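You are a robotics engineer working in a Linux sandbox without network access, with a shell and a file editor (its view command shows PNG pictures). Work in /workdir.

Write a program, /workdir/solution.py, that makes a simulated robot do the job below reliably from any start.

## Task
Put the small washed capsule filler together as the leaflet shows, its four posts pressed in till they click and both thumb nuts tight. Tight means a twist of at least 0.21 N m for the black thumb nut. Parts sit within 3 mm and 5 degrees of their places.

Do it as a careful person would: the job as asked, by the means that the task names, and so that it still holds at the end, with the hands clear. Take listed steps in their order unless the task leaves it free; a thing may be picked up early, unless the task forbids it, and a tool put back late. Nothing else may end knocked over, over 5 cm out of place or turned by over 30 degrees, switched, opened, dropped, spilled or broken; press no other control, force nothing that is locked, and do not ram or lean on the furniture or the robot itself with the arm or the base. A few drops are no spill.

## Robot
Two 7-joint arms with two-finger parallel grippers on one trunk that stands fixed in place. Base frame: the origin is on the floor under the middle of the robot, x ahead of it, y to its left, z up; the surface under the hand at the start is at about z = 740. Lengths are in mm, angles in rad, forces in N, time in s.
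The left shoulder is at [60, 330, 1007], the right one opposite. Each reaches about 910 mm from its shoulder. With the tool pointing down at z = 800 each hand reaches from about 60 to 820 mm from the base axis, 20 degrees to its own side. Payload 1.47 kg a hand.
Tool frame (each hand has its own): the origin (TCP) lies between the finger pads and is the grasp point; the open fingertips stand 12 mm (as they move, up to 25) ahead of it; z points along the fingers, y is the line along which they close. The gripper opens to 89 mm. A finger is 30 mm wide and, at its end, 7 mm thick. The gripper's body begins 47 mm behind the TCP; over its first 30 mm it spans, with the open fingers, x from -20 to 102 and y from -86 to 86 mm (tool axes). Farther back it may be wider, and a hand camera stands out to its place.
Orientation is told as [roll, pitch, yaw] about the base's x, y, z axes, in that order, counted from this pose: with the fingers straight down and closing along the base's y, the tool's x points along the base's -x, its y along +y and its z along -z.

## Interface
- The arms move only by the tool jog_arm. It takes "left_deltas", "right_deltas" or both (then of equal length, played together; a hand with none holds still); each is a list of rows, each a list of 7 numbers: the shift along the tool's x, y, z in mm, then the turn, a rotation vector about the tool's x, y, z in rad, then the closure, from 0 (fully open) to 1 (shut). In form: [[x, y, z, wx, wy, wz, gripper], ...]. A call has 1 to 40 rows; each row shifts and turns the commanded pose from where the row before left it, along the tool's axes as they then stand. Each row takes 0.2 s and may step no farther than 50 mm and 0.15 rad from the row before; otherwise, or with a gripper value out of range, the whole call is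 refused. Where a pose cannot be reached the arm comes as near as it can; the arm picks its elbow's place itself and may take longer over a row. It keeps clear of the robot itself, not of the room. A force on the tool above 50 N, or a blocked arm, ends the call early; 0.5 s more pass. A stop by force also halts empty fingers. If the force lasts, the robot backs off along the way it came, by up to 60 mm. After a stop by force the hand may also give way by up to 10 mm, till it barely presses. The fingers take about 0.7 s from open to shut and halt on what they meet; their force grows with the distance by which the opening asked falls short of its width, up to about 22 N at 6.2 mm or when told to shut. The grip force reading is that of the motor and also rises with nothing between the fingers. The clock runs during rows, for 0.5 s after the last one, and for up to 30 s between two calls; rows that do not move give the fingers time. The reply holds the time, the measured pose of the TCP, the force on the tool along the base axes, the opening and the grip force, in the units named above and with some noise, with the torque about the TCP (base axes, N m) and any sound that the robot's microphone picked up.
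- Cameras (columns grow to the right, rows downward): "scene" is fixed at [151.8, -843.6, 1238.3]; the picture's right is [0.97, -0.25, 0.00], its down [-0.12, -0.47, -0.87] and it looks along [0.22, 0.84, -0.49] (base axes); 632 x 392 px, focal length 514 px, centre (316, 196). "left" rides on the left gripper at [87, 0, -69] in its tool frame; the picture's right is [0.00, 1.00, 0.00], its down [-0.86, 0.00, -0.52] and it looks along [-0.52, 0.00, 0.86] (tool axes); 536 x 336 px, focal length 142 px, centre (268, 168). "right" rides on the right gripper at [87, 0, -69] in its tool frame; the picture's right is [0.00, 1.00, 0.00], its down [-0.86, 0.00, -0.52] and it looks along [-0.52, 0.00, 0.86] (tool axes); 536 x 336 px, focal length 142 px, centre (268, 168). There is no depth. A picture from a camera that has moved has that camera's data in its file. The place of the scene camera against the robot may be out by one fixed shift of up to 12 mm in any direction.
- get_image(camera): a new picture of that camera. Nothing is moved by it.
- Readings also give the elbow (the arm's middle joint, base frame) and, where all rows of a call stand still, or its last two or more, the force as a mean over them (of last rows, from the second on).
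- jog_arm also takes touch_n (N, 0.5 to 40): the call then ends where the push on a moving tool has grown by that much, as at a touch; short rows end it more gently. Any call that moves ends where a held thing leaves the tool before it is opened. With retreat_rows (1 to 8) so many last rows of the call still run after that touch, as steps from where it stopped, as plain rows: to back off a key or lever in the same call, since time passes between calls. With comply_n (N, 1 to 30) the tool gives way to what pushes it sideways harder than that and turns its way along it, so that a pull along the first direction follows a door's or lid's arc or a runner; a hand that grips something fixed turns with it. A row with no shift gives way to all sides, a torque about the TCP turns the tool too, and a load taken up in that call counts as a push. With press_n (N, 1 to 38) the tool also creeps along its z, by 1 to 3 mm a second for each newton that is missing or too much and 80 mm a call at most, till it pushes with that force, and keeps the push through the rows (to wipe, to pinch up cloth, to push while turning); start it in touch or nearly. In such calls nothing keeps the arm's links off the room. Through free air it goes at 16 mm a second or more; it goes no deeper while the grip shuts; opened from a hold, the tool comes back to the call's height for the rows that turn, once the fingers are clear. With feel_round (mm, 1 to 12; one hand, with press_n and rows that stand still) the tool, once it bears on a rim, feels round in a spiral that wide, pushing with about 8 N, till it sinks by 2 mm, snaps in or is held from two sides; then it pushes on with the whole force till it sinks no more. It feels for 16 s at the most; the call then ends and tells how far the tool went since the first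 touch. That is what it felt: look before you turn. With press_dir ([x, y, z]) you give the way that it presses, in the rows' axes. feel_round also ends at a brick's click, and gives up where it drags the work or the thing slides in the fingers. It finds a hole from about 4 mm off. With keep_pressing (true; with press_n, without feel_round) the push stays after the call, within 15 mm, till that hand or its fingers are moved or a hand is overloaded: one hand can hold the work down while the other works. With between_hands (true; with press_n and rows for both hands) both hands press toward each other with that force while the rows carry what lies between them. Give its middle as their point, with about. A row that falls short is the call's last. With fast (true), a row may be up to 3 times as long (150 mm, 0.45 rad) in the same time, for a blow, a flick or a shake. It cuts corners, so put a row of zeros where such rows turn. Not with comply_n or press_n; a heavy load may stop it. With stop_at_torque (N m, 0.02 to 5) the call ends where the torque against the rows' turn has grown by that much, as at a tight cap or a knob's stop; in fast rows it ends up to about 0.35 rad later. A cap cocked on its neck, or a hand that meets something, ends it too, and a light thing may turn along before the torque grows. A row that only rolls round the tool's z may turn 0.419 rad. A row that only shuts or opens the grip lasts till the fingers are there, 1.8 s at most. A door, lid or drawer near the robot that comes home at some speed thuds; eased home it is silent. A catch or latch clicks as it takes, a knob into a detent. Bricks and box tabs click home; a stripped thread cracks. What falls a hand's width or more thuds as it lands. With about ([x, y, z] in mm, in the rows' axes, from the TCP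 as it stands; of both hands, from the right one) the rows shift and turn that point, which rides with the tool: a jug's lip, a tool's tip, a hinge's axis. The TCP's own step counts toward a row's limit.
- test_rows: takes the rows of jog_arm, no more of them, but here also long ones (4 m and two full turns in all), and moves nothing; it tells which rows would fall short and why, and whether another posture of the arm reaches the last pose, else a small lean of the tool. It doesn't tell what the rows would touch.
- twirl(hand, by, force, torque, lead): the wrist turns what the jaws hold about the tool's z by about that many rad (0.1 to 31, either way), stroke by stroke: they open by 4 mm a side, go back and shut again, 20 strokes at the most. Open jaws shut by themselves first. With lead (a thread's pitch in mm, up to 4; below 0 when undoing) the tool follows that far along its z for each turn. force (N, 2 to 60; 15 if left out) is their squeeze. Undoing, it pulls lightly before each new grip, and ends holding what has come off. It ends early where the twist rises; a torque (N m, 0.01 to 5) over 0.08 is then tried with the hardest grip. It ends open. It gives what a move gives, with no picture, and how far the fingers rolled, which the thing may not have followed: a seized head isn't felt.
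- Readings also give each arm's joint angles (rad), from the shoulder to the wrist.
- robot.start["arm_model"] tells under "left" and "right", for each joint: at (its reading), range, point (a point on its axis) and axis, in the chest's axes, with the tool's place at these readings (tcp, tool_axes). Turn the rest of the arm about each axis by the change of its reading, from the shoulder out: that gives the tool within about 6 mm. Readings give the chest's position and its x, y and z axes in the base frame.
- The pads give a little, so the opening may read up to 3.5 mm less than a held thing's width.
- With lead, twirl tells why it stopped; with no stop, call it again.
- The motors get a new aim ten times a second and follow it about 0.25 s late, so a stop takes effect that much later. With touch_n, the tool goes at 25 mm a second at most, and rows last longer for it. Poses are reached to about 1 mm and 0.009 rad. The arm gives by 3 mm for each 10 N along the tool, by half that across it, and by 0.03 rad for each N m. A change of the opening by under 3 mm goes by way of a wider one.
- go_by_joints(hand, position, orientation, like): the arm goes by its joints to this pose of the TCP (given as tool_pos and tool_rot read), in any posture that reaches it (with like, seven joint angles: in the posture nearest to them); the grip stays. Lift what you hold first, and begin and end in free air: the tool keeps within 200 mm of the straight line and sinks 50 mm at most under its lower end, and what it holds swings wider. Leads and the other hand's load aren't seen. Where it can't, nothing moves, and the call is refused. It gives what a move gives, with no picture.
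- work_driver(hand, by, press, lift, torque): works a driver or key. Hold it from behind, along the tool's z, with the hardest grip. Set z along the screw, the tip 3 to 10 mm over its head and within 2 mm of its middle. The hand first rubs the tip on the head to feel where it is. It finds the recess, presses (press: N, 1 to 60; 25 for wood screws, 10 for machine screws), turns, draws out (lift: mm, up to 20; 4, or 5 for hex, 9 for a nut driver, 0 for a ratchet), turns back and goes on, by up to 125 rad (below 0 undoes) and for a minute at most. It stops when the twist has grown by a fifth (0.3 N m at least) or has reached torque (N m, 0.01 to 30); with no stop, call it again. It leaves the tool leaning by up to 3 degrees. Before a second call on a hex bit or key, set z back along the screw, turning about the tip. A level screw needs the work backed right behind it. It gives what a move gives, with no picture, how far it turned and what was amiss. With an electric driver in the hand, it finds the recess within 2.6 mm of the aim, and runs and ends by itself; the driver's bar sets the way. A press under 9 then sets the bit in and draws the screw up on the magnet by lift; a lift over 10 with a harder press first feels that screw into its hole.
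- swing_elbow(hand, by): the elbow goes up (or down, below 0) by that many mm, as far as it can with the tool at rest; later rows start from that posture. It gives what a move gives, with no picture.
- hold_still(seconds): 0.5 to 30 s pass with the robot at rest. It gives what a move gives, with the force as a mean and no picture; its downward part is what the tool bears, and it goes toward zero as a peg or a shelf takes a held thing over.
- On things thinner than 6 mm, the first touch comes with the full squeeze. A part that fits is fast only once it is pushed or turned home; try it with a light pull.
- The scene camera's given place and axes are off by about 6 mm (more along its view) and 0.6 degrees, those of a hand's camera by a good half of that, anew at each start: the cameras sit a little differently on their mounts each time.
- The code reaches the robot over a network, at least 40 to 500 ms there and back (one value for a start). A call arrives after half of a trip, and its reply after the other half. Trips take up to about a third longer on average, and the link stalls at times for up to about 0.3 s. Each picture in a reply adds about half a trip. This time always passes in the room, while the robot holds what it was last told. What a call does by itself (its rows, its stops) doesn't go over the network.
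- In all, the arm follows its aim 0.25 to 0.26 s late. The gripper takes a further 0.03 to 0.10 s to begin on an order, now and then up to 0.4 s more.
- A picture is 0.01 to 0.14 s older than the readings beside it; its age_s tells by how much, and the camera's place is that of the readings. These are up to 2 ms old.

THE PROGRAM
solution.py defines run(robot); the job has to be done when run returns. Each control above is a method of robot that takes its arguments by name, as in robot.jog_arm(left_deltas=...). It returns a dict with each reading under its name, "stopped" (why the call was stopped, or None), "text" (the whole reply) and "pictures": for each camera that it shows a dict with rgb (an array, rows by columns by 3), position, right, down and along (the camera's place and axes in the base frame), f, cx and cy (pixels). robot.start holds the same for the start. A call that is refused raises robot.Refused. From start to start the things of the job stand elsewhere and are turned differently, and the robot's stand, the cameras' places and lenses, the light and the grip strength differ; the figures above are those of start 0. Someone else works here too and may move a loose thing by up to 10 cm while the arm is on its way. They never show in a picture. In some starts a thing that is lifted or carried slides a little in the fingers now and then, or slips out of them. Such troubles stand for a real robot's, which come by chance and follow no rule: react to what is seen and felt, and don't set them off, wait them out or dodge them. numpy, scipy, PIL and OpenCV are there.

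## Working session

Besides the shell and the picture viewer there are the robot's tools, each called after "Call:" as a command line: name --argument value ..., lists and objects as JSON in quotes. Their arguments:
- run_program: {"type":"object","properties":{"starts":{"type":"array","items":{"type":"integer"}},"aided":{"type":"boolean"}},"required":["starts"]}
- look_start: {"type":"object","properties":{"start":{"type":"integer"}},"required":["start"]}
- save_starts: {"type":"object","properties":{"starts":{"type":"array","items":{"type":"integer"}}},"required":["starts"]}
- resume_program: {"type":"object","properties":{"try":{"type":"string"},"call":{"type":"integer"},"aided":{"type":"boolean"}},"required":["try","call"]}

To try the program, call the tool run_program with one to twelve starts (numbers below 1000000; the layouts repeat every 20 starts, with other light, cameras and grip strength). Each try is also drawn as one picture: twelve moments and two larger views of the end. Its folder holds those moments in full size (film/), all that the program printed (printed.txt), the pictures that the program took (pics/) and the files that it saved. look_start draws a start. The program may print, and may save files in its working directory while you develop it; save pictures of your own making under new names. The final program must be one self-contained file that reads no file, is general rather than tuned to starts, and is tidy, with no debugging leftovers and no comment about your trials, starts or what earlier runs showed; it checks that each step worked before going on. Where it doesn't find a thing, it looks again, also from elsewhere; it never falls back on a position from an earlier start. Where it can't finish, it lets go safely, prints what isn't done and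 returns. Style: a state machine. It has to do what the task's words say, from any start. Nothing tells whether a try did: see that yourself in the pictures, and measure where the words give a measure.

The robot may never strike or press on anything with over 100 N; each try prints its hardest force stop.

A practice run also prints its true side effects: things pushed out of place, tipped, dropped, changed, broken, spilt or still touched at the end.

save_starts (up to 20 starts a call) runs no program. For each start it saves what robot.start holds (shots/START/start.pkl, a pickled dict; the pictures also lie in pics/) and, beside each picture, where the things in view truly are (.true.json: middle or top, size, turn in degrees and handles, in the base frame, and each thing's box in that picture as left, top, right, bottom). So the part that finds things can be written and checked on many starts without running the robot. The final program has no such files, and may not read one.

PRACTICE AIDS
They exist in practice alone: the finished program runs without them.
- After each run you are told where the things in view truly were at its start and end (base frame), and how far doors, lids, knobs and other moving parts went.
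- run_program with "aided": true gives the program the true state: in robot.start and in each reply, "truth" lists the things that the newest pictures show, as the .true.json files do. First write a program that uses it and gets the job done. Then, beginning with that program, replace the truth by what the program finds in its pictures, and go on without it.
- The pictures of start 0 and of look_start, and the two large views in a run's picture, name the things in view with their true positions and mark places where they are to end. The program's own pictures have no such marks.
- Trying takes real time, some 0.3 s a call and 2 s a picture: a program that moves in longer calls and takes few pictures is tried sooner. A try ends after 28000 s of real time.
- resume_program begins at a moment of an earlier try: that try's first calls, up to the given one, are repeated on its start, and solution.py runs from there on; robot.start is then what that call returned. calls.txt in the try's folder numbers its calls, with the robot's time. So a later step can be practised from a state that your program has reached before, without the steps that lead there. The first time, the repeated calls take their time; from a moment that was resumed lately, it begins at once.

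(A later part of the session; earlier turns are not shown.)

```bash
cd /workdir; sed -n 200,630p src/i_job.py
```

```text
    def calibrate(self):
        """Finds each camera's true pose on its hand, from views of a plate."""
        shape, racked = RACKED[(1, 0, 2)[self.setbacks % 3]]
        pose = self.bench.board.pose @ racked
        for arm in self.arms:
            arm.unwind()
        for arm in self.arms:
            room, views, tools = self.bench.room(), [], []
            for along, winding, roll, pitch in CALIBRATION_VIEWS:
                aim = placed(pose, (0, along, shape.prisms[0].high))
                yaw = arm.bearing(pointing_down(aim, 0)) + arm.side * winding
                attitude = about_z(yaw) @ about_y(pitch) @ about_x(arm.side * roll) @ DOWN
                target = arm.viewpoint(aim - 155 * turned(attitude, (-0.25, 0, 0.97)), attitude, room)
                target = room.over(target, arm.cloud(), 25)
                if self.use(arm).reaches(raised(target, 30), target):
                    arm.travel(target, room)
                    views.append(arm.look())
                    tools.append(arm.pose)
            if len(views) < 3:
                raise Mishap(f"the {arm.name} camera does not get over the {shape.name}")
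            mount, fitted = fit_mount(shape, pose, views, tools, arm.mount)
            for view, tool in zip(views, tools):
                view.pose = tool @ mount
            if evidence(shape, fitted, views, [])[0] < 0.4:
                raise Mishap(f"the {arm.name} camera's views of the {shape.name} do not agree")
            arm.mount, pose = mount, level_at(fitted, pose[2, 3])
        return State.SURVEY

    def survey(self):
        self.stations = self.tour()
        views = [view for _, view in self.stations]
        self.bench.take_stock(views)
        centre, half = placed(self.bench.board.pose, SEARCH_AREA[0]), SEARCH_AREA[1]
        wanted = [BASE] + [place.shape for place in self.places]
        for shape in sorted(dict.fromkeys(wanted), key=lambda shape: -shape.size):
            missing = wanted.count(shape) - len(self.bench.of_shape(shape))
            if missing:
                self.identify(shape, views, centre, half, self.bench.ground, missing)
        if not self.bench.of_shape(BASE):
            raise Mishap("the base is not to be seen")
        self.base = self.bench.of_shape(BASE)[0]
        self.base.pose = level_at(self.base.pose, self.bench.board_top)
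        self.as_surveyed, self.setbacks = [replace(part) for part in self.bench.parts], 0
        for view in views:
            view.cache.clear()
        return State.CHOOSE

    def search(self):
        """Looks for what has changed around where the wanted part was last, then all over; last, from other places."""
        shape = self.place.shape
        known = len(self.loose(shape))
        everywhere = placed(self.bench.board.pose, SEARCH_AREA[0]), SEARCH_AREA[1]
        self.retaken = []
        if self.lost_at is not None:
            near = [station for station in self.stations if norm((station[1].eye - self.lost_at)[:2]) < 215]
            far = [station for station in self.stations if station not in near]
            for stations, area in ((near, (self.lost_at, (150, 150))), (far, everywhere)):
                if len(self.loose(shape)) == known:
                    self.retaken += self.look_again(stations)
                    self.identify(shape, self.retaken, *area, self.bench.floors(*area), 1)
            self.lost_at = None
        if len(self.loose(shape)) == known:
            self.setbacks, self.retaken = self.setbacks + 1, []
            self.identify(shape, [view for _, view in self.tour()], *everywhere, self.bench.floors(*everywhere), 1)
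        if len(self.loose(shape)) == known and self.doubted:
            print(f"the {shape.name} was felt to go in, and shows nowhere else")
            self.bench.parts.append(self.doubted)
            return self.settle_in(self.place, self.doubted)
        return State.CHOOSE

    # -- states: one part after another

    def choose(self):
        """Takes up the leaflet's next step: its place farthest to a side first, with the part nearest to it."""
        if self.setbacks > MOST_SETBACKS:
            return State.GIVE_UP
        if all(place.part for place in self.places if place.shape is NUT) and not self.nuts_tight:
            return State.RUN_NUTS_DOWN
        step = next((step for step in self.steps if not all(place.part for place in step)), None)
        if step is None:
            return State.WITHDRAW
        self.place = max((place for place in step if not place.part),
                         key=lambda place: round(abs((self.base.pose @ place.pose)[1, 3]) / 30))
        loose = self.loose(self.place.shape)
        if not loose or self.lost_at is not None:
            return State.SEARCH
        self.part = min(loose, key=lambda part: norm(part.middle - (self.base.pose @ self.place.pose)[:3, 3]))
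        return State.APPROACH

    def first_in_reach(self, plans):
        for plan in plans:
            if self.use(plan.arm).reaches(*(raised(end, height) for end in plan.ends for height in (100, 0, 100))):
                return plan
        return None

    def make_plan(self):
        """Plans the part's way to its place or, failing that, to a free spot from which there is such a way."""
        part, shape, room = self.part, self.part.shape, self.bench.room(self.part)
        arms = sorted(self.arms, key=lambda arm: arm is not self.arm)
        goals = [self.base.pose @ self.place.pose @ symmetry for symmetry in shape.symmetries()[:shape.turns]]
        onward = Planner(shape, goals, self.place.drop, room)
        self.plan, self.direct = self.first_in_reach(onward.plans(part, arms, self.shunned)), True
        spots = (spot for spot in itertools.islice(free_spots(part, self.bench), 0, 900, 3)
                 if onward.plans(Thing(shape, spot), arms))
        for spot in itertools.islice(spots, 0 if self.plan else 8):
            turned_spots = [spot @ symmetry for symmetry in shape.symmetries()]
            plans = Planner(shape, turned_spots, 0, room).plans(part, arms, self.shunned)
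            self.plan, self.direct = self.first_in_reach(plans[:4]), False
            if self.plan:
                break
        return self.plan

    def approach(self):
        """Goes over the part, looks at it twice, and plans the grasp by what that shows."""
        part, room = self.part, self.bench.room()
        eye = part.middle + (0.5 * part.shape.size + 115) * UP
        if self.make_plan():
            self.arm.closure = closure_for(max(self.plan.opening, 40))
            views = self.look_from(eye, [self.arm], self.plan.grasp)
            self.arm.travel(room.over(self.plan.grasp, self.arm.cloud(), 18), room)
            views.append(self.arm.look())
        else:
            views = self.look_from(eye) + self.look_from(eye + 60 * self.elsewhere())
        looker = self.arm
        if self.setbacks and norm(part.middle - self.base.middle) < BASE.size + 60:
            self.refit_base(views)
        if not self.bench.confirm(part, views + self.retaken):
            print(f"the {part.shape.name} is no longer where it was")
            self.dismissed.append(part.middle)
            self.lost_at = part.middle
            self.setbacks += 1
            return State.CHOOSE
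        if self.doubted and self.lies_in(self.place, part):
            return self.settle_in(self.place, part)
        self.doubted = None
        if not self.make_plan():
            raise Mishap(f"the {part.shape.name} cannot be taken as it lies")
        return State.PICK if self.arm is looker else State.APPROACH

    def pick(self):
        arm, part, plan = self.arm, self.part, self.plan
        held = inv(plan.hold.grip)
        depth = tip_depth(plan.hold.width) - placed(held, part.shape.skin)[:, 2].min()
        before = plan.grasp @ shift(0, 0, -depth - 8)
        self.shunned.append(plan.grasp)
        self.retaken = []
        arm.travel(before, self.bench.room(), plan.opening)
        arm.settle(before, (0, 0, 20), within=0.7)
        if plan.hold is PINCH:
            arm.probe(raised(plan.grasp, -5), touch=3)
            arm.jog(arm.rows(arm.route([raised(arm.pose, -2)], 2)))
        elif not arm.probe(plan.grasp, touch=4, step=3):
            arm.settle(plan.grasp, (0, 0, 20), within=1.0)
        elif distance(arm.pose, plan.grasp) > 3:
            raise Mishap(f"the fingers met something above the {part.shape.name}")
        else:
            arm.move(raised(arm.pose, 0.7))
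        if part.shape is WASHER:
            arm.ease_onto(plan.hold.width)
            gripped = arm.pose
            arm.move(raised(gripped, 12), step=4)
            arm.shut()
        else:
            arm.shut()
            gripped = arm.pose
        if not -4.5 < arm.width - plan.hold.width < 3:
            arm.open_to(plan.opening)
            part.racked, part.fumbles = False, part.fumbles + 1
            raise Mishap(f"the fingers did not get hold of the {part.shape.name}")
        x, _, z = (inv(gripped) @ plan.grasp)[:3, 3]
        arm.load = Thing(part.shape, shift(x, 0, z * (plan.hold is not PINCH)) @ held)
        self.bench.parts.remove(part)
        self.aim = inv(self.base.pose) @ plan.goal
        arm.move(raised(gripped, 27), step=7)
        return State.CARRY if self.direct else State.SET_DOWN

    def tool_for(self, z):
        """The tool's pose that has the load over its place, with the load's underside at this height in the base."""
        return self.base.pose @ moved_to(self.aim, (*self.aim[:2, 3], z)) @ inv(self.arm.load.pose)

    def load_height(self):
        return (inv(self.base.pose) @ self.arm.load_pose)[2, 3]

    def refit_load(self, view):
        """Finds how a plate lies in the fingers by now."""
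        arm, shape = self.arm, self.arm.load.shape
        spread = IN_HAND_BROAD if shape.turns == 2 else IN_HAND
        seen = examine(shape, arm.load_pose, [view.without(shape)], [], spread, arm.pose)
        if shape.turns == 2 and seen.merit > max(shape.faint, 0.7):
            arm.load.pose = inv(arm.pose) @ seen.pose

    def carry(self):
        """Brings the part near its place, and there sees afresh how it is held and where the base stands."""
        arm, room = self.arm, self.bench.room()
        aside = turned(self.base.pose, (-100 if arm.load.shape in PLATES else 0, 0, 0))
        hover = shift(*aside) @ self.tool_for(self.place.entry + 28)
        if (hover @ arm.mount)[2, 2] > -0.6:
            self.refit_base(self.look_from(self.base.middle + 170 * UP))
            return State.SEAT
        arm.travel(room.over(hover, arm.cloud(), 14), room)
        view = arm.look()
        self.refit_load(view)
        self.refit_base([view])
        return State.SEAT

    def seat(self):
        """Lowers the part onto what guides it and lets it go.  Where it sticks it is pushed, then felt into its way."""
        arm, place = self.arm, self.place
        self.line_up()
        arm.clicked = False
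        for _ in range(4):
            way = self.load_height() - self.aim[2, 3] + (1 if place.drop < 8 else 0)
            if way <= 0 or not arm.probe(raised(arm.pose, -way), place.touch) or self.is_down():
                break
            if not (self.gives_way() or self.feels_its_way()):
                raise Mishap(f"the {place.shape.name} does not find its way")
            if self.is_down():
                break
        else:
            raise Mishap(f"the {place.shape.name} does not go in")
        return State.PUSH_HOME if place.shape is POST else self.let_go()

    def line_up(self):
        """Brings the load right over what guides it.  If it touches early, it has slid down in the fingers."""
        arm, entry = self.arm, self.place.entry
        arm.travel(self.tool_for(entry + 28), self.bench.room())
        if arm.probe(self.tool_for(entry + 4), self.place.touch, step=4):
            self.bears_at(entry)
            arm.move(self.tool_for(entry + 4), step=5)
        arm.settle(self.tool_for(entry + 4), arm.load.pose[:3, 3])

    def bears_at(self, height):
        """Notes that the load, however it has slid in the fingers, is now at this height."""
        self.arm.load.pose = inv(self.arm.pose) @ raised(self.arm.load_pose, height - self.load_height())

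    def is_down(self):
        return self.arm.clicked or self.load_height() - self.place.pose[2, 3] < self.place.drop

    def gives_way(self):
        """Presses the load down, and tells whether that got it any further."""
        before = self.load_height()
        self.arm.press_down(self.place.touch + 2)
        return self.is_down() or before - self.load_height() > 2

    def feels_its_way(self):
        """Feels round with the load, and tells whether it sank in."""
        arm, before = self.arm, self.load_height()
        if before > self.place.entry - 2:
            arm.move(raised(arm.pose, 2))
            arm.settle(self.tool_for(before + 2), arm.load.pose[:3, 3], within=0.8)
        arm.press_down(self.place.touch + 2, rows=3, feel_round=4)
        sunk = before - self.load_height()
        if arm.clicked or sunk > (2 if "it sank" in arm.stopped else 4.5):
            return True
        self.bears_at(before)
        return False

    def let_go(self):
        """Leaves the load in the place."""
        self.arm.open_to(self.plan.release)
        self.doubted = self.place.part = Thing(self.place.shape, self.base.pose @ self.place.pose)
        self.bench.parts.append(self.doubted)
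        self.rise(35)
        return State.CHECK

    def push_home(self):
        """Presses a post until it clicks.  Should it slide up between the fingers instead, the palm takes over.

        One that is held aslant and does not click is left standing, to be taken again from above."""
        arm = self.arm
        from_above = tilt(arm.pose @ DOWN) < 0.3
        for force in (13, 25 if from_above else 16):
            if not arm.clicked:
                arm.press_down(force)
        if arm.clicked:
            return self.let_go()
        if from_above:
            self.bears_at(self.place.entry)
        else:
            self.let_go()
            self.doubted.racked = True
            self.doubted = self.place.part = None
        raise Mishap("the post does not click in")

    def rise(self, margin=15):
        """Goes straight up until all of the hand is over the skyline, slowly at first."""
        arm = self.arm
        clear = self.bench.room().over(arm.pose, arm.cloud(), margin)
        slow = raised(arm.pose, min(distance(arm.pose, clear), 40))
        if not arm.jog(arm.rows(arm.route([slow], 8))):
            arm.wait()
        arm.move(clear, step=25)

    def check(self):
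        """Looks whether the part is in its place.  For a post, the click has told."""
        place, part = self.place, self.place.part
        seen = part if place.shape is POST else self.look_at_place(place)
        if seen and self.lies_in(place, seen):
            return self.settle_in(place, part)
        place.part = None
        raise Mishap(f"the {place.shape.name} does not show in its place")

    def set_down(self):
        """Puts the load on the free spot planned for it, or else back where it was taken, to take it afresh."""
        arm = self.arm
        goal = self.part.pose if self.direct or self.misses else self.plan.goal
        arm.travel(raised(goal, 30) @ inv(arm.load.pose), self.bench.room())
        arm.probe(raised(goal, 15) @ inv(arm.load.pose), touch=3, step=4)
        arm.settle(raised(goal, 15) @ inv(arm.load.pose), arm.load.pose[:3, 3])
        arm.probe(raised(arm.pose, -25), touch=3)
        self.part.pose, self.part.racked = goal, self.part.racked and goal is self.part.pose
        arm.open_to(self.plan.release)
        self.bench.parts.append(self.part)
        self.rise()
        self.setbacks, self.misses = self.setbacks + 1, 0
        return State.CHOOSE

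    # -- states: the thumb nuts

    def over_nut(self, place):
        """Goes over a nut on its stud, sees how high it sits, and returns the tool's pose for turning it."""
        nut, room = place.part, self.bench.room()
        grips = [(arm, nut.pose @ about_z(yaw) @ SCREWING.grip) for arm in self.arms for yaw in np.arange(24) * PI / 12]
        grips.sort(key=lambda entry: entry[0].strain(entry[1]) + 0.2 * (entry[0] is not self.arm)
                   + 0.1 * abs(entry[0].winding(entry[1]) - PI))
        grip = next((grip for arm, grip in grips[::6] if self.use(arm).reaches(raised(grip, 80), grip)), None)
        if grip is None:
            raise Mishap("a thumb nut is out of reach")
        turn = inv(nut.pose) @ grip
        self.arm.travel(raised(grip, 60), room, SCREWING.width + 12)
        seen = self.look_at_place(place)
        if seen is None:
            place.part = None
            raise Mishap("a thumb nut is not on its stud")
        nut.pose = raised(nut.pose, seen.middle[2] - nut.middle[2])
        return nut.pose @ turn

    def take_nut(self, grip):
        self.arm.travel(raised(grip, 22), self.bench.room(), SCREWING.width + 10)
        self.arm.settle(raised(grip, 22), within=1.0)
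        if self.arm.probe(grip, touch=4, step=3):
            raise Mishap("the fingers met something above a thumb nut")
        self.arm.settle(grip)

    def nut_gap(self, place):
        return (inv(self.base.pose) @ place.part.pose)[2, 3] - NUT_SEAT

    def run_nuts_down(self):
        """Both nuts go nearly down first: one alone would lever the long plate up at its other end."""
        for place in (place for place in self.places if place.shape is NUT):
            for _ in range(3):
                grip = self.over_nut(place)
                if self.nut_gap(place) < 2.2:
                    break
                self.take_nut(grip)
                sunk = self.arm.spin(2 * PI * (self.nut_gap(place) - 1) / THREAD_PITCH, SCREWING.width + 10)
                place.part.pose = raised(place.part.pose, -sunk)
                self.rise()
            else:
                raise Mishap("a thumb nut does not run down")
        return State.TIGHTEN

    def tighten(self):
        """Tightens the nuts by turns, until one of them is found still tight after the other."""
        nuts = [place for place in self.places if place.shape is NUT][::-1]
        for count, place in enumerate(nuts * 3):
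            self.take_nut(self.over_nut(place))
            turned_by = self.arm.tighten(TIGHT)
            place.part.pose = self.base.pose @ moved_to(place.pose, (*place.pose[:2, 3], NUT_SEAT))
            self.rise()
            if count >= 2 and turned_by < 0.8:
                print("thumb nuts tight")
                self.nuts_tight, self.setbacks = True, 0
                return State.CHOOSE
        raise Mishap("the thumb nuts do not stay tight")

    # -- states: mishaps and the end

    def recover(self):
        arm = self.arm
        if not self.as_surveyed:
            return State.FIND_BOARD if self.setbacks <= MOST_SETBACKS else State.WITHDRAW
        if arm.load and arm.width < 3:
            last_seen = Thing(arm.load.shape, arm.load_pose).middle
            if norm((last_seen - self.part.middle)[:2]) < 10:
                self.bench.parts.append(self.part)
            else:
                self.lost_at = last_seen
            self.misses = 0
            arm.open_to(40)
        if arm.load and arm.probe(raised(arm.pose, 12), touch=3) and self.load_height() < self.place.entry + 2:
            print(f"the {self.place.shape.name} is caught on what guides it")
            return self.let_go()
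        self.rise()
        if self.setbacks > MOST_SETBACKS:
            return State.GIVE_UP
        if arm.load:
            return self.try_again()
        return State.CHECK if self.doubted and self.doubted is self.place.part else State.CHOOSE

    def try_again(self):
        """After a miss, a round part is taken to have swung in the fingers: first one way, then the other."""
        arm = self.arm
        self.misses += 1
        if not self.direct or self.misses > 3:
            return State.SET_DOWN
        if arm.load.shape not in PLATES:
            swing = (0, 4.5, -9)[self.misses - 1] * unit(np.cross(arm.pose[:3, 1], UP))
            arm.load.pose = inv(arm.pose) @ shift(*swing) @ arm.load_pose
        return State.CARRY

    def give_up(self):
        return State.SET_DOWN if self.arm.load else State.WITHDRAW

    def withdraw(self):
        if self.bench:
            self.arm.travel(self.arm.home, self.bench.room(), OPEN)
        self.report()
        return State.END

    def report(self):
        left = [place.shape.name for place in self.places if not place.part] + ["tightening"] * (not self.nuts_tight)
        print("not done: " + ", ".join(left) if left else "the filler is together")


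def run(robot):
    Job(robot).run()
```

```bash
cd /workdir; cat dev_tail.py; cat dev.json; cat resume.txt; cat L S; cat rec.py; cat build.sh; ls runs | tail -40; df -h /workdir | tail -1
```

```text
# ================================================================ development only
import pickle as _pk, os as _os, time as _tm, json as _js, io as _io, traceback as _tb, re as _re
np.set_printoptions(suppress=True, linewidth=220, precision=2)
_SH = {s.name: s for s in list(globals().values()) if isinstance(s, Shape)}
_LOG = [None]; _N = [0]; _T = [0.0]; _TRUTH = {}
import ctypes as _ct, threading as _th
_libc = _ct.CDLL('libc.so.6')
def _mem(f, k): return int(_re.findall(k + r':\s+(\d+)', open(f).read())[0]) // 1024
def _watch():
    while True:
        _tm.sleep(0.3 + _os.getpid() % 7 / 20)
def _log(*a):
    if _LOG[0]: print(f'[{_N[0]} {_T[0]:.0f}s]', *a, file=_LOG[0], flush=True)
_look = Arm.look
def _look2(s):
    v = _look(s); path = f'{_os.getcwd()}/view_{_N[0]}.pkl'; v.path = path
    with open(path, 'wb') as o: _pk.dump(dict(image=cv2.imencode('.png', np.round(v.image * 16).astype(np.uint16))[1], focal=v.focal, centre=v.centre, pose=v.pose, blinds=[(tuple(vars(p).values()), q) for p, q in v.blinds]), o)
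    return v
def _oldview(path):
    d = _pk.load(open(path, 'rb')); v = View(dict(rgb=np.zeros((336, 536, 3)), f=d['focal'], cx=0, cy=0), d['pose'], [(Prism(*p), q) for p, q in d['blinds']])
    v.image, v.centre, v.path = cv2.imdecode(d['image'], -1).astype(np.float32) / 16, d['centre'], path; return v
Arm.look = _look2
class _P(_pk.Pickler):
    def persistent_id(s, o):
        if isinstance(o, Shape): return ('shape', o.name)
        if isinstance(o, _Rec): return ('robot', '')
        if isinstance(o, View): return ('view', o.path)
        if isinstance(o, type) and o.__module__ == __name__: return ('class', o.__name__)
        return None
class _U(_pk.Unpickler):
    def persistent_load(s, i): return _SH[i[1]] if i[0] == 'shape' else globals()[i[1]] if i[0] == 'class' else _oldview(i[1]) if i[0] == 'view' else s.robot
class _Rec:
    def __init__(s, robot):
        s.r = robot; s.Refused = robot.Refused; s.start = robot.start; s.f = open('rec.pkl', 'wb'); s.keep('start', {}, robot.start)
    def keep(s, name, k, r):
        r = dict(r); r['pictures'] = {c: {**p, 'rgb': cv2.imencode('.png', p['rgb'])[1]} for c, p in (r.get('pictures') or {}).items()}; r.pop('text', None)
        _pk.dump((name, k, r), s.f); s.f.flush()
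    def __getattr__(s, name):
        def call(**k):
            _N[0] += 1
            r = getattr(s.r, name)(**k); s.keep(name, k, r); _T[0] = r.get('time', _T[0]) or _T[0]
            if name == 'get_image':
                t = r.get('truth'); _TRUTH['t'] = t['things'] if isinstance(t, dict) else t; _TRUTH.setdefault('all', []).append(_TRUTH['t'])
            elif name == 'test_rows':
                if 'every row is in reach' not in r: _log('   test', r.get('text', '')[:160].replace('\n', ' '))
            else:
                h = k.get('hand') or ('left' if 'left_deltas' in k else 'right'); rows = np.array(k.get(h + '_deltas', [[0] * 7]))
                ex = {a: b for a, b in k.items() if not a.endswith('deltas') and a != 'press_dir'}
                xt = {a: str(b)[:90] for a, b in r.items() if b and not a.startswith(('left', 'right', 'chest', 'text', 'pictures', 'time', 'arm_model', 'truth', 'stopped in', 'stops so'))}
                _log('   ', name[:3], h[0], len(rows), ex or '', np.array(r[h + '_tool_pos']), np.array(r[h + '_tool_rot']), 'F', np.array(r[h + '_force']), 'M', r[h + '_moment'][2], 'w', r[h + '_grip_width'], xt or '')
            return r
        return call
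_NAME = {SPRING:'coil spring',NUT:'black thumb nut',TAMPER:'small blue tamper',GUARD_FRAME:'small guard frame',EJECTOR:'ejector plate',POST:'guide post',WASHER:'steel washer',CARD:'white scraper card',MIDDLE_PLATE:'small middle plate',CAPPING_PLATE:'small capping plate',LONG_PLATE:'long hole plate'}
def _err(t):
    c = [x for x in _TRUTH.get('t') or [] if x['name'] == _NAME.get(t.shape)]
    if not c: return ''
    x = min(c, key=lambda x: norm(t.middle - x['centre'])); return f"err{t.middle - x['centre']} true tilt {x['tilt']}" if norm(t.middle - x['centre']) < 25 else ''
def _say(t): return f'{t.shape.name} m{t.merit:.2f} {t.middle} yaw{np.degrees(heading(t.pose)):.1f} tilt{np.degrees(tilt(t.pose)):.1f} {_err(t)}'
def _wrap(cls, name, after):
    f = getattr(cls, name)
    def g(s, *a, **k):
        b = after(s, a, None, None); r = f(s, *a, **k); after(s, a, r, b if b is not None else 0); return r
    setattr(cls, name, g)
def _state(name):
    f = getattr(Job, name)
    def g(s):
        if name in ('choose', 'tighten', 'search', 'pick', 'carry') and _LOG[0]:
            with open(f'job_{_N[0]}.pkl', 'wb') as o: _P(o).dump((s, name))
        try: return f(s)
        except Mishap as m: _log('MISHAP', m); raise
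    setattr(Job, name, g)
for _s in State:
    if _s is not State.END: _state(_s.name.lower())
_wrap(Bench, 'take_stock', lambda s, a, r, b: b is None or _log('  stock', s.board.pose[:3, 3], 'leaflet', s.leaflet.pose[:3, 3], round(heading(s.leaflet.pose), 2), ' '.join(f'{p.shape.name[:3]}{p.merit:.2f}' for p in s.parts)))
_wrap(Bench, 'search', lambda s, a, r, b: b is None or [_log('  cand', _say(t)) for t in r])
_wrap(Bench, 'confirm', lambda s, a, r, b: b is None or _log('  confirm', r, _say(a[0])))
_wrap(Job, 'make_plan', lambda s, a, r, b: b is None or (s.plan is None and not _log('  plan NONE')) or _log('  plan', s.plan.arm.name, 'direct' if s.direct else 'VIA', 'hold', HOLDS[s.part.shape].index(s.plan.hold), 'open', s.plan.opening, s.plan.release, 'wind', np.array([s.plan.arm.winding(p) for p in (s.plan.grasp, s.plan.goal @ s.plan.hold.grip)]), 'goal', s.plan.goal[:3, 3]))
_wrap(Job, 'refit_base', lambda s, a, r, b: s.base.pose if b is None else _log('  base', s.base.pose[:3, 3], round(np.degrees(heading(s.base.pose)), 2), 'moved', round(distance(b, s.base.pose), 1), f'm{_M[0].merit:.2f}'))
_wrap(Job, 'refit_load', lambda s, a, r, b: s.arm.load.pose if b is None else _log('  load shift', placed(s.arm.load.pose, s.arm.load.shape.middle) - placed(b, s.arm.load.shape.middle), np.degrees(turn_of(s.arm.load.pose @ inv(b))), _say(_M[0]), '| before', _err(Thing(s.arm.load.shape, s.arm.pose @ b))))
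_wrap(Job, 'look_at_place', lambda s, a, r, b: b is None or _log('  seen', r is not None, _say(_M[0]), 'off', _M[0].middle - a[0].part.middle))
_M = [None]; _examine = examine
def examine(*a, **k):
    _M[0] = _examine(*a, **k); return _M[0]
_D = dict(rows=None, left=0)
def _droptest(job, names, seed):
    """drop each named part n times, recover it, put it back"""
    rng = np.random.default_rng(seed); res = []
    jog, seat, choose, pick, give_up = Arm.jog, Job.seat, Job.choose, Job.pick, Job.give_up
    def slip(arm, rows):
        shape, c = arm.load.shape, arm.closure; wide = closure_for(min(arm.width + 12, 88)); _D['rows'] = None; _D['left'] -= 1
        jog(arm, rows[:-2] + [r[:6] + [wide] for r in rows[-2:]] + [[0, 0, 0, 0, 0, 0, wide]] * 2)
        _log('DROP', shape.name, arm.load_pose[:3, 3]); job.setbacks = 0; res.append(shape.name[:4] + ':'); arm.closure = 1.0; arm.wait(3); raise Mishap('not dropped')
    def jog2(arm, rows, **g):
        if arm.load and _D['rows'] is not None and not g and job.direct:
            if _D['rows'] < len(rows): slip(arm, rows[:_D['rows'] + 2])
            _D['rows'] -= len(rows)
        return jog(arm, rows, **g)
    def pick2(s):
        _D['rows'] = int(rng.integers(2, 15)) if _D['left'] else None
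        r = pick(s)
        if s.direct and res and res[-1][-1] == ':': res[-1] += f'ok{s.setbacks}'; _log('RECOVERED', s.part.shape.name)
        if not _D['left'] and s.direct: Job.set_down(s); return nxt(s)
        return r
    def seat2(s): _D['rows'] = None; s.arm.move(shift(*rng.uniform(-25, 25, 2), 35) @ s.arm.pose); slip(s.arm, [])
    def nxt(s):
        if not names: s.steps = []; print(' '.join(res)); return State.WITHDRAW
        name, _D['left'] = names.pop(0); s.steps = [[next(p for st in leaflet_steps() for p in st if p.shape.name.startswith(name))]]
        s.setbacks = s.misses = 0; s.lost_at = s.doubted = None; s.shunned, s.dismissed, s.nuts_tight = [], [], True; _log('NEXT', name); return State.CHOOSE
    def choose2(s): return nxt(s) if not s.nuts_tight else choose(s)
    def give2(s):
        _log('GAVE UP'); res.append('FAIL'); _D['rows'] = None
        if s.arm.load: Job.set_down(s)
        return nxt(s)
    Arm.jog, Job.seat, Job.choose, Job.pick, Job.give_up = jog2, seat2, choose2, pick2, give2
def _truths(s, a, r, b):
    if b is None: return 0
    c = {(tuple(x['centre']), x['yaw'], x['tilt']) for t in _TRUTH.get('all', [])[-len(r):] for x in t or [] if x['name'] == _NAME.get(s.place.shape)}
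    _log('  truth', *sorted(c))
_wrap(Job, 'look_again', _truths)
def run(robot):
    _LOG[0] = open('log.txt', 'w'); rec = _Rec(robot); job = None; state = State.FIND_BOARD
    if robot.start['time'] > 0:
        path = open('/workdir/resume.txt').read().strip(); u = _U(open(path, 'rb')); u.robot = rec; job, name = u.load(); state = State[name.upper()]
        _N[0] = int(_re.findall(r'job_(\d+)', path)[0])
        for p, q in zip(job.places, [q for st in leaflet_steps() for q in st]): p.pose, p.entry, p.drop, p.touch, p.slack = q.pose, q.entry, q.drop, q.touch, q.slack
        rec.start = {**robot.start, "pictures": {h: dict(position=[0,0,0], right=[1,0,0], down=[0,1,0], along=[0,0,1]) for h in HANDS}}
        rec.start.update({k: v for k, v in _pk.load(open("/workdir/shots/0/start.pkl", "rb")).items() if k not in rec.start})
        for a, b in vars(Job(rec)).items(): vars(job).setdefault(a, b)
        for arm in job.arms:
            for a, b in vars(Arm(rec, arm.name)).items(): vars(arm).setdefault(a, b)
        if job.plan: job.plan.hold = min(HOLDS[job.place.shape], key=lambda h: np.abs(h.grip - job.plan.hold.grip).sum())
    _th.Thread(target=_watch, daemon=True).start()
    import builtins; out = []
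    globals()['print'] = lambda *a, **k: builtins.print(*a, **k) if 'file' in k else (out.append(a[0]), _log('>>', *a))
    job = job or Job(rec); K = int(_re.findall(r'start(\d+)', _os.getcwd())[0]); cfg = _js.load(open('/workdir/dev.json'))
    if str(K) in cfg: _droptest(job, cfg[str(K)], K)
    try: job.run(state)
    except Exception: _log(_tb.format_exc()); out.append(_tb.format_exc()[-300:])
    builtins.print(f'{sum("in place" in o for o in out)} placed, {_T[0]:.0f}s;', '; '.join(o for o in out if 'in place' not in o)[-330:])
{"1001": [["post", 3], ["washer", 2], ["scraper", 2], ["tamper", 2], ["spring", 2]], "1003": [["spring", 2], ["thumb", 2], ["washer", 2], ["post", 2], ["middle", 1], ["scraper", 1]], "1005": [["tamper", 2], ["scraper", 2], ["ejector", 1], ["long", 1], ["post", 2], ["guard", 1]], "1007": [["post", 3], ["washer", 2], ["scraper", 2], ["tamper", 2], ["spring", 2]], "1008": [["spring", 2], ["thumb", 2], ["washer", 2], ["post", 2], ["middle", 1], ["scraper", 1]], "1010": [["tamper", 2], ["scraper", 2], ["ejector", 1], ["long", 1], ["post", 2], ["guard", 1]], "1012": [["post", 3], ["washer", 2], ["scraper", 2], ["tamper", 2], ["spring", 2]], "1013": [["spring", 2], ["thumb", 2], ["washer", 2], ["post", 2], ["middle", 1], ["scraper", 1]]}/workdir/runs/016_start4/job_426.pkl
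#!/bin/sh
# L run [from] [to] [pattern to drop]
awk -v a="${2:-0}" -v b="${3:-99999}" '{n=substr($1,2)+0; if ($1 !~ /^\[/ || (n>=a && n<=b)) print}' /workdir/runs/$1/log.txt | grep -v "${4:-zzzz}" | sed 's/  */ /g; s/\[ /[/g; s/ \]/]/g; s/stopped in row/row/; s/the force on the tool changed by as much as was asked.*/TOUCH/; s/ true tilt/ tt/g; s/ cpu[0-9]*//' | cut -c1-200
#!/bin/sh
# S run from to : compact story
./L $1 ${2:-0} ${3:-99999} ' jog \| test \| go_ \| twi ' | sed 's/^\[\([0-9]*\) [0-9]*s\]/\1/; s/ wind \[[^]]*\]//; s/ goal \[.*//; s/ | before.*//; s/\(\.[0-9]\)[0-9]\([] ]\)/\1\2/g' | grep -v "CHOOSE\|RECOVER \|MISHAP\|CARRY\|base \[\|APPROACH\|PICK\|SEARCH\|SEAT\|CHECK\|stock\|PUSH_HOME${4:+\\|$4}" | awk '/ cand /{if($1==p&&++n>=1)next; if($1!=p)n=0; p=$1} {print}' | cut -c1-${W:-125}
# offline access to recorded runs
import pickle, glob, re, sys, numpy as np, cv2, core
from core import *
from off import draw
from viz import grid
np.set_printoptions(suppress=True,linewidth=200,precision=2)
SH={s.name:s for s in vars(core).values() if isinstance(s,Shape)}
core.Arm.clicked=False; core.Job.doubted=None
def oldview(path):
    d=pickle.load(open(path,'rb')); v=View(dict(rgb=np.zeros((336,536,3)),f=d['focal'],cx=0,cy=0),d['pose'],[(Prism(*p),q) for p,q in d['blinds']])
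    v.image,v.centre,v.path=cv2.imdecode(d['image'],-1).astype(np.float32)/16,d['centre'],path; v.rgb=np.clip(v.image,0,255).astype(np.uint8); return v
class U(pickle.Unpickler):
    def persistent_load(s,i): return SH[i[1]] if i[0]=='shape' else getattr(core,i[1]) if i[0]=='class' else oldview(i[1]) if i[0]=='view' else None
class Run:
    def __init__(s,name):
        s.dir=glob.glob(f'/workdir/runs/{name}')[0]; s.calls=[]; f=open(s.dir+'/rec.pkl','rb')
        while True:
            try: s.calls.append(pickle.load(f))
            except Exception: break
        s.log=open(s.dir+'/log.txt').read().splitlines()
        m=re.match(r'\[(\d+)',s.log[0]); s.first=int(m.group(1))
        s.jobs=sorted(int(re.findall(r'job_(\d+)',p)[0]) for p in glob.glob(s.dir+'/job_*.pkl'))
    def call(s,n): return s.calls[n-s.first]
    def job(s,n):
        k=max([j for j in s.jobs if j<=n] or [s.jobs[0]]); return U(open(f'{s.dir}/job_{k}.pkl','rb')).load()[0]
    def view(s,n,job=None):
        name,k,r=s.call(n); job=job or s.job(n); c=k['camera']; p=dict(r['pictures'][c]); p['rgb']=cv2.imdecode(p['rgb'],1)
        if c=='scene': return View(p,camera_pose(p))
        arm=job.arms[HANDS.index(c)]; m=n
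        while not (c+'_tool_pos' in s.call(m)[2]): m-=1
        arm.note(s.call(m)[2]); v=arm.view(p); v.tool=arm.pose; v.width=arm.width; v.rgb=p['rgb']; t=r.get('truth'); v.truth=t['things'] if isinstance(t,dict) else t
        return v
    def images(s): return [i+s.first for i,c in enumerate(s.calls) if c[0]=='get_image']
    def lines(s,pat): return [(int(re.match(r'\[(\d+)',l).group(1)),l) for l in s.log if re.search(pat,l) and l.startswith('[')]
def crop(v,p,r=28,s=6,gamma=1):
    u=np.clip(v.project(np.array(p,float)).round().astype(int),0,np.array(v.rgb.shape[1::-1])); im=cv2.copyMakeBorder(v.rgb,r,r,r,r,cv2.BORDER_CONSTANT)
    return 255*(cv2.resize(im[u[1]:u[1]+2*r,u[0]:u[0]+2*r],None,fx=s,fy=s,interpolation=cv2.INTER_CUBIC)/255)**gamma
#!/bin/sh
cd /workdir && cat src/[a-z]_*.py > core.py && python3 -m py_compile core.py || exit 1
case "$1" in dev) cat core.py dev_tail.py > solution.py;; final) cp core.py solution.py;; esac
019_start0
019_start100
019_start20
019_start40
019_start60
019_start80
020_start0
020_start20
020_start40
020_start60
020_start80
021_start0
021_start20
021_start40
021_start60
022_start0
022_start20
022_start40
023_start0
023_start20
024_start0
024_start20
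025_start0
025_start20
026_start0
026_start20
027_start0
027_start20
028_start0
028_start1001
028_start1003
028_start1005
028_start1007
028_start1008
028_start1010
028_start1012
028_start1013
028_start11
028_start16
028_start9
/dev/vda        252G  3.5G   78G   5% /
```

```bash
cd /workdir; ./build.sh dev
```

```text
(no output)
```

Call:
run_program --starts '[0,9,11,16,3,7]' --aided true

```text
start 0: the program ran to its end; ended at 1374 s after 860 calls; force stops 0; side effects: none; picture: runs/029_start0/film.png
truly, at the start (base frame, mm): coil spring middle [447.0, -358.0, 750.0], turned -159.0 degrees; coil spring middle [452.0, -269.0, 762.0], turned 39.0 degrees; coil spring middle [574.0, -269.0, 750.0], turned -166.0 degrees; coil spring middle [344.0, 12.0, 762.0], turned -73.0 degrees; ejector plate middle [537.0, 313.0, 760.0], turned -17.0 degrees; long hole plate middle [285.0, 10.0, 770.0], turned -90.0 degrees; small middle plate middle [275.0, 235.0, 768.0], turned -90.0 degrees; small capping plate middle [377.0, 235.0, 769.0], turned -90.0 degrees; small guard frame middle [344.0, -374.0, 752.0], turned -135.0 degrees; steel washer middle [447.0, -155.0, 761.0], turned -90.0 degrees; steel washer middle [447.0, -195.0, 761.0], turned -90.0 degrees; small blue tamper middle [510.0, -215.0, 770.0], turned -90.0 degrees; white scraper card middle [525.0, 10.0, 779.0], turned -90.0 degrees; guide post middle [345.0, -155.0, 795.0], turned -90.0 degrees; guide post middle [345.0, -195.0, 795.0], turned -90.0 degrees; guide post middle [345.0, -235.0, 795.0], turned -90.0 degrees
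truly, at the end (base frame, mm): coil spring middle [426.0, -61.0, 785.0], turned -115.0 degrees; coil spring middle [428.0, 79.0, 785.0], turned 114.0 degrees; coil spring middle [462.0, -61.0, 785.0], turned 148.0 degrees; coil spring middle [465.0, 79.0, 785.0], turned -43.0 degrees; ejector plate middle [446.0, 9.0, 778.0], turned -91.0 degrees; long hole plate middle [446.0, 8.0, 801.0], turned -91.0 degrees; small middle plate middle [446.0, 8.0, 811.0], turned -91.0 degrees; small capping plate middle [446.0, 8.0, 820.0], turned -91.0 degrees; small guard frame middle [446.0, 8.0, 831.0], turned -91.0 degrees; steel washer middle [448.0, 120.0, 808.0], turned -43.0 degrees; steel washer middle [444.0, -103.0, 807.0], turned -88.0 degrees; small blue tamper middle [446.0, 8.0, 835.0], turned -90.0 degrees; white scraper card middle [399.0, 10.0, 797.0], turned -91.0 degrees; guide post middle [465.0, 78.0, 802.0], turned -76.0 degrees; guide post middle [429.0, 78.0, 802.0], turned -61.0 degrees; guide post middle [463.0, -62.0, 802.0], turned -76.0 degrees
19 placed, 1374s; check: the spring does not show in its place; thumb nuts tight; the filler is together

start 9: the program ran to its end; ended at 1304 s after 1017 calls; force stops 0; side effects: none; picture: runs/029_start9/film.png
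truly, at the start (base frame, mm): coil spring middle [211.0, 55.0, 750.0], turned -108.0 degrees; coil spring middle [197.0, -70.0, 750.0], turned 59.0 degrees; coil spring middle [556.0, -18.0, 750.0], turned 13.0 degrees; coil spring middle [367.0, -377.0, 747.0], turned -1.0 degrees; ejector plate middle [480.0, 185.0, 772.0], turned -90.0 degrees; long hole plate middle [285.0, -40.0, 770.0], turned -90.0 degrees; small middle plate middle [275.0, 185.0, 768.0], turned -90.0 degrees; small capping plate middle [377.0, 185.0, 769.0], turned -90.0 degrees; small guard frame middle [270.0, -265.0, 770.0], turned -90.0 degrees; steel washer middle [447.0, -205.0, 761.0], turned -90.0 degrees; steel washer middle [447.0, -245.0, 761.0], turned -90.0 degrees; small blue tamper middle [513.0, -394.0, 758.0], turned 19.0 degrees; white scraper card middle [525.0, -40.0, 779.0], turned -90.0 degrees; guide post middle [345.0, -205.0, 795.0], turned -90.0 degrees; guide post middle [345.0, -245.0, 795.0], turned -90.0 degrees; guide post middle [345.0, -285.0, 795.0], turned -90.0 degrees
truly, at the end (base frame, mm): ejector plate middle [444.0, -39.0, 778.0], turned -90.0 degrees; long hole plate middle [444.0, -40.0, 801.0], turned -90.0 degrees; small middle plate middle [275.0, 185.0, 768.0], turned -90.0 degrees; small capping plate middle [377.0, 185.0, 769.0], turned -90.0 degrees; small guard frame middle [270.0, -265.0, 770.0], turned -90.0 degrees; small blue tamper middle [513.0, -394.0, 758.0], turned 19.0 degrees; white scraper card middle [525.0, -40.0, 779.0], turned -90.0 degrees; guide post middle [463.0, -110.0, 802.0], turned -89.0 degrees; guide post middle [427.0, -110.0, 802.0], turned -75.0 degrees; guide post middle [463.0, 30.0, 802.0], turned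 -60.0 degrees; guide post middle [427.0, 30.0, 802.0], turned -41.0 degrees; black thumb nut middle [445.0, -152.0, 824.0], turned -85.0 degrees; black thumb nut middle [199.0, -168.0, 748.0], turned -74.0 degrees; green t-shirt middle [371.0, 700.0, 770.0], its own corners (two of the hem, then the upper outer ends) [[270.0, 716.0, 746.0], [414.0, 782.0, 753.0], [412.0, 755.0, 745.0], [291.0, 658.0, 745.0]], the middle of its top edge [405.0, 681.0, 754.0], 22% lying open; divider middle [565.0, -650.0, 774.0], turned 0.0 degrees; slotted block middle [565.0, -650.0, 750.0], turned 0.0 degrees
13 placed, 1304s; check: the long plate does not show in its place; check: the long plate does not show in its place; the thumb nut is no longer where it was; not done: thumb nut, middle plate, capping plate, guard frame, scraper card, tamper, tightening

start 11: the program ran to its end; ended at 1583 s after 880 calls; force stops 0; side effects: none; picture: runs/029_start11/film.png
truly, at the start (base frame, mm): coil spring middle [288.0, -166.0, 750.0], turned 123.0 degrees; coil spring middle [338.0, -200.0, 762.0], turned 54.0 degrees; coil spring middle [635.0, -57.0, 762.0], turned 177.0 degrees; coil spring middle [639.0, -322.0, 750.0], turned 119.0 degrees; ejector plate middle [580.0, 235.0, 772.0], turned -90.0 degrees; long hole plate middle [385.0, 10.0, 770.0], turned -90.0 degrees; small middle plate middle [375.0, 235.0, 768.0], turned -90.0 degrees; small capping plate middle [477.0, 235.0, 769.0], turned -90.0 degrees; small guard frame middle [439.0, -374.0, 746.0], turned 4.0 degrees; steel washer middle [547.0, -155.0, 761.0], turned -90.0 degrees; steel washer middle [547.0, -195.0, 761.0], turned -90.0 degrees; small blue tamper middle [610.0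, -215.0, 770.0], turned -90.0 degrees; white scraper card middle [625.0, 10.0, 779.0], turned -90.0 degrees; guide post middle [445.0, -155.0, 795.0], turned -90.0 degrees; guide post middle [445.0, -195.0, 795.0], turned -90.0 degrees; guide post middle [445.0, -235.0, 795.0], turned -90.0 degrees
truly, at the end (base frame, mm): ejector plate middle [545.0, 10.0, 778.0], turned -91.0 degrees; long hole plate middle [545.0, 11.0, 801.0], turned -90.0 degrees; small middle plate middle [545.0, 10.0, 811.0], turned -90.0 degrees; small capping plate middle [545.0, 10.0, 820.0], turned -90.0 degrees; small guard frame middle [545.0, 10.0, 831.0], turned 90.0 degrees; white scraper card middle [498.0, 11.0, 797.0], turned -90.0 degrees; guide post middle [563.0, 81.0, 802.0], turned -75.0 degrees; guide post middle [527.0, 81.0, 802.0], turned -90.0 degrees; black thumb nut middle [546.0, 123.0, 816.0], turned 59.0 degrees; green t-shirt middle [471.0, 750.0, 770.0], its own corners (two of the hem, then the upper outer ends) [[370.0, 766.0, 746.0], [514.0, 832.0, 753.0], [512.0, 805.0, 745.0], [391.0, 709.0, 745.0]], the middle of its top edge [505.0, 731.0, 754.0], 22% lying open; divider middle [665.0, -600.0, 774.0], turned 0.0 degrees; slotted block middle [665.0, -600.0, 750.0], turned 0.0 degrees; cloth tray middle [425.0, -825.0, 762.0], turned -90.0 degrees
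19 placed, 1583s; carry: the spring left the fingers; thumb nuts tight; the filler is together

start 16: the program ran to its end; ended at 964 s after 495 calls; force stops 0; side effects: none; picture: runs/029_start16/film.png
truly, at the start (base frame, mm): coil spring middle [356.0, 73.0, 762.0], turned -7.0 degrees; coil spring middle [415.0, -286.0, 762.0], turned -126.0 degrees; coil spring middle [489.0, -326.0, 762.0], turned 28.0 degrees; coil spring middle [226.0, -167.0, 762.0], turned -23.0 degrees; ejector plate middle [480.0, 185.0, 772.0], turned -90.0 degrees; long hole plate middle [285.0, -40.0, 770.0], turned -90.0 degrees; small middle plate middle [275.0, 185.0, 768.0], turned -90.0 degrees; small capping plate middle [377.0, 185.0, 769.0], turned -90.0 degrees; small guard frame middle [319.0, -466.0, 746.0], turned -148.0 degrees; steel washer middle [447.0, -245.0, 761.0], turned -90.0 degrees; small blue tamper middle [580.0, -294.0, 765.0], turned -169.0 degrees; white scraper card middle [525.0, -40.0, 779.0], turned -90.0 degrees; guide post middle [345.0, -205.0, 795.0], turned -90.0 degrees; guide post middle [345.0, -245.0, 795.0], turned -90.0 degrees; guide post middle [345.0, -285.0, 795.0], turned -90.0 degrees; guide post middle [345.0, -325.0, 795.0], turned -90.0 degrees
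truly, at the end (base frame, mm): coil spring middle [426.0, -110.0, 785.0], turned 38.0 degrees; coil spring middle [462.0, 30.0, 785.0], turned -24.0 degrees; ejector plate middle [444.0, -39.0, 778.0], turned -90.0 degrees; long hole plate middle [444.0, -40.0, 801.0], turned -90.0 degrees; small middle plate middle [275.0, 185.0, 768.0], turned -90.0 degrees; small capping plate middle [377.0, 185.0, 769.0], turned -90.0 degrees; small guard frame middle [319.0, -466.0, 746.0], turned -148.0 degrees; steel washer middle [445.0, -152.0, 808.0], turned -89.0 degrees; small blue tamper middle [580.0, -294.0, 765.0], turned -169.0 degrees; white scraper card middle [525.0, -40.0, 779.0], turned -90.0 degrees; guide post middle [462.0, -110.0, 802.0], turned -90.0 degrees; guide post middle [426.0, -110.0, 802.0], turned -75.0 degrees; guide post middle [462.0, 30.0, 802.0], turned -60.0 degrees; guide post middle [426.0, 30.0, 802.0], turned -45.0 degrees; black thumb nut middle [259.0, -326.0, 760.0], turned -20.0 degrees; black thumb nut middle [562.0, -194.0, 753.0], turned -94.0 degrees
12 placed, 964s; ken as it lies; approach: the thumb nut cannot be taken as it lies; approach: the thumb nut cannot be taken as it lies; approach: the thumb nut cannot be taken as it lies; approach: the thumb nut cannot be taken as it lies; not done: thumb nut, thumb nut, middle plate, capping plate, guard frame, scraper card, tamper, tightening

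start 3: the program ran to its end; ended at 1290 s after 827 calls; force stops 0; side effects: none; picture: runs/029_start3/film.png
truly, at the start (base frame, mm): coil spring middle [559.0, -339.0, 750.0], turned 25.0 degrees; coil spring middle [641.0, -109.0, 762.0], turned -37.0 degrees; coil spring middle [295.0, -34.0, 750.0], turned -1.0 degrees; coil spring middle [456.0, -338.0, 750.0], turned -166.0 degrees; ejector plate middle [580.0, 235.0, 772.0], turned -90.0 degrees; long hole plate middle [385.0, 10.0, 770.0], turned -90.0 degrees; small middle plate middle [375.0, 235.0, 768.0], turned -90.0 degrees; small capping plate middle [477.0, 235.0, 769.0], turned -90.0 degrees; small guard frame middle [370.0, -215.0, 770.0], turned -90.0 degrees; steel washer middle [547.0, -195.0, 761.0], turned -90.0 degrees; small blue tamper middle [610.0, -215.0, 770.0], turned -90.0 degrees; white scraper card middle [625.0, 10.0, 779.0], turned -90.0 degrees; guide post middle [445.0, -155.0, 795.0], turned -90.0 degrees; guide post middle [445.0, -195.0, 795.0], turned -90.0 degrees; guide post middle [445.0, -235.0, 795.0], turned -90.0 degrees; guide post middle [445.0, -275.0, 795.0], turned -90.0 degrees
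truly, at the end (base frame, mm): coil spring middle [525.0, -60.0, 785.0], turned 165.0 degrees; ejector plate middle [545.0, 9.0, 778.0], turned -90.0 degrees; long hole plate middle [544.0, 10.0, 801.0], turned -90.0 degrees; small middle plate middle [544.0, 10.0, 811.0], turned -90.0 degrees; small capping plate middle [544.0, 10.0, 820.0], turned -90.0 degrees; small guard frame middle [544.0, 10.0, 831.0], turned -91.0 degrees; small blue tamper middle [543.0, 10.0, 835.0], turned -90.0 degrees; white scraper card middle [497.0, 9.0, 797.0], turned -90.0 degrees; guide post middle [562.0, 80.0, 802.0], turned -75.0 degrees; guide post middle [526.0, 80.0, 802.0], turned -75.0 degrees; guide post middle [562.0, -60.0, 802.0], turned -75.0 degrees; guide post middle [526.0, -60.0, 802.0], turned -75.0 degrees; black thumb nut middle [545.0, 122.0, 816.0], turned 120.0 degrees; black thumb nut middle [544.0, -102.0, 816.0], turned -178.0 degrees; green t-shirt middle [471.0, 750.0, 770.0], its own corners (two of the hem, then the upper outer ends) [[370.0, 766.0, 746.0], [514.0, 832.0, 753.0], [512.0, 805.0, 745.0], [391.0, 709.0, 745.0]], the middle of its top edge [505.0, 731.0, 754.0], 22% lying open; divider middle [665.0, -600.0, 774.0], turned 0.0 degrees
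19 placed, 1290s; thumb nuts tight; the filler is together

start 7: the program ran to its end; ended at 1476 s after 969 calls; force stops 0; side effects: none; picture: runs/029_start7/film.png
truly, at the start (base frame, mm): coil spring middle [358.0, -11.0, 762.0], turned -20.0 degrees; coil spring middle [191.0, 2.0, 750.0], turned -13.0 degrees; coil spring middle [462.0, -269.0, 750.0], turned 10.0 degrees; coil spring middle [339.0, 67.0, 762.0], turned -166.0 degrees; ejector plate middle [480.0, 285.0, 772.0], turned -90.0 degrees; long hole plate middle [285.0, 60.0, 770.0], turned -90.0 degrees; small middle plate middle [275.0, 285.0, 768.0], turned -90.0 degrees; small capping plate middle [377.0, 285.0, 769.0], turned -90.0 degrees; small guard frame middle [270.0, -165.0, 770.0], turned -90.0 degrees; steel washer middle [447.0, -105.0, 761.0], turned -90.0 degrees; steel washer middle [447.0, -145.0, 761.0], turned -90.0 degrees; small blue tamper middle [563.0, -257.0, 760.0], turned 71.0 degrees; white scraper card middle [525.0, 60.0, 779.0], turned -90.0 degrees; guide post middle [345.0, -105.0, 795.0], turned -90.0 degrees; guide post middle [345.0, -145.0, 795.0], turned -90.0 degrees; guide post middle [345.0, -185.0, 795.0], turned -90.0 degrees
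truly, at the end (base frame, mm): ejector plate middle [444.0, 58.0, 778.0], turned -90.0 degrees; long hole plate middle [444.0, 58.0, 801.0], turned -91.0 degrees; small middle plate middle [443.0, 57.0, 811.0], turned -91.0 degrees; small capping plate middle [444.0, 58.0, 820.0], turned -91.0 degrees; small guard frame middle [444.0, 58.0, 831.0], turned -91.0 degrees; small blue tamper middle [445.0, 59.0, 835.0], turned 89.0 degrees; white scraper card middle [397.0, 59.0, 797.0], turned -90.0 degrees; guide post middle [462.0, 127.0, 802.0], turned -76.0 degrees; guide post middle [426.0, 128.0, 802.0], turned -60.0 degrees; guide post middle [461.0, -13.0, 802.0], turned -76.0 degrees; guide post middle [425.0, -12.0, 802.0], turned -61.0 degrees; black thumb nut middle [442.0, -54.0, 816.0], turned 126.0 degrees; black thumb nut middle [445.0, 170.0, 816.0], turned 179.0 degrees; divider middle [565.0, -550.0, 774.0], turned 0.0 degrees; slotted block middle [565.0, -550.0, 750.0], turned 0.0 degrees; cloth tray middle [325.0, -775.0, 762.0], turned -90.0 degrees
19 placed, 1476s; pick: the fingers did not get hold of the spring; the spring is no longer where it was; check: the washer does not show in its place; pick: the fingers did not get hold of the washer; seat: the thumb nut does not find its way; the thumb nut is caught on what guides it; thumb nuts tight; the filler is together
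```

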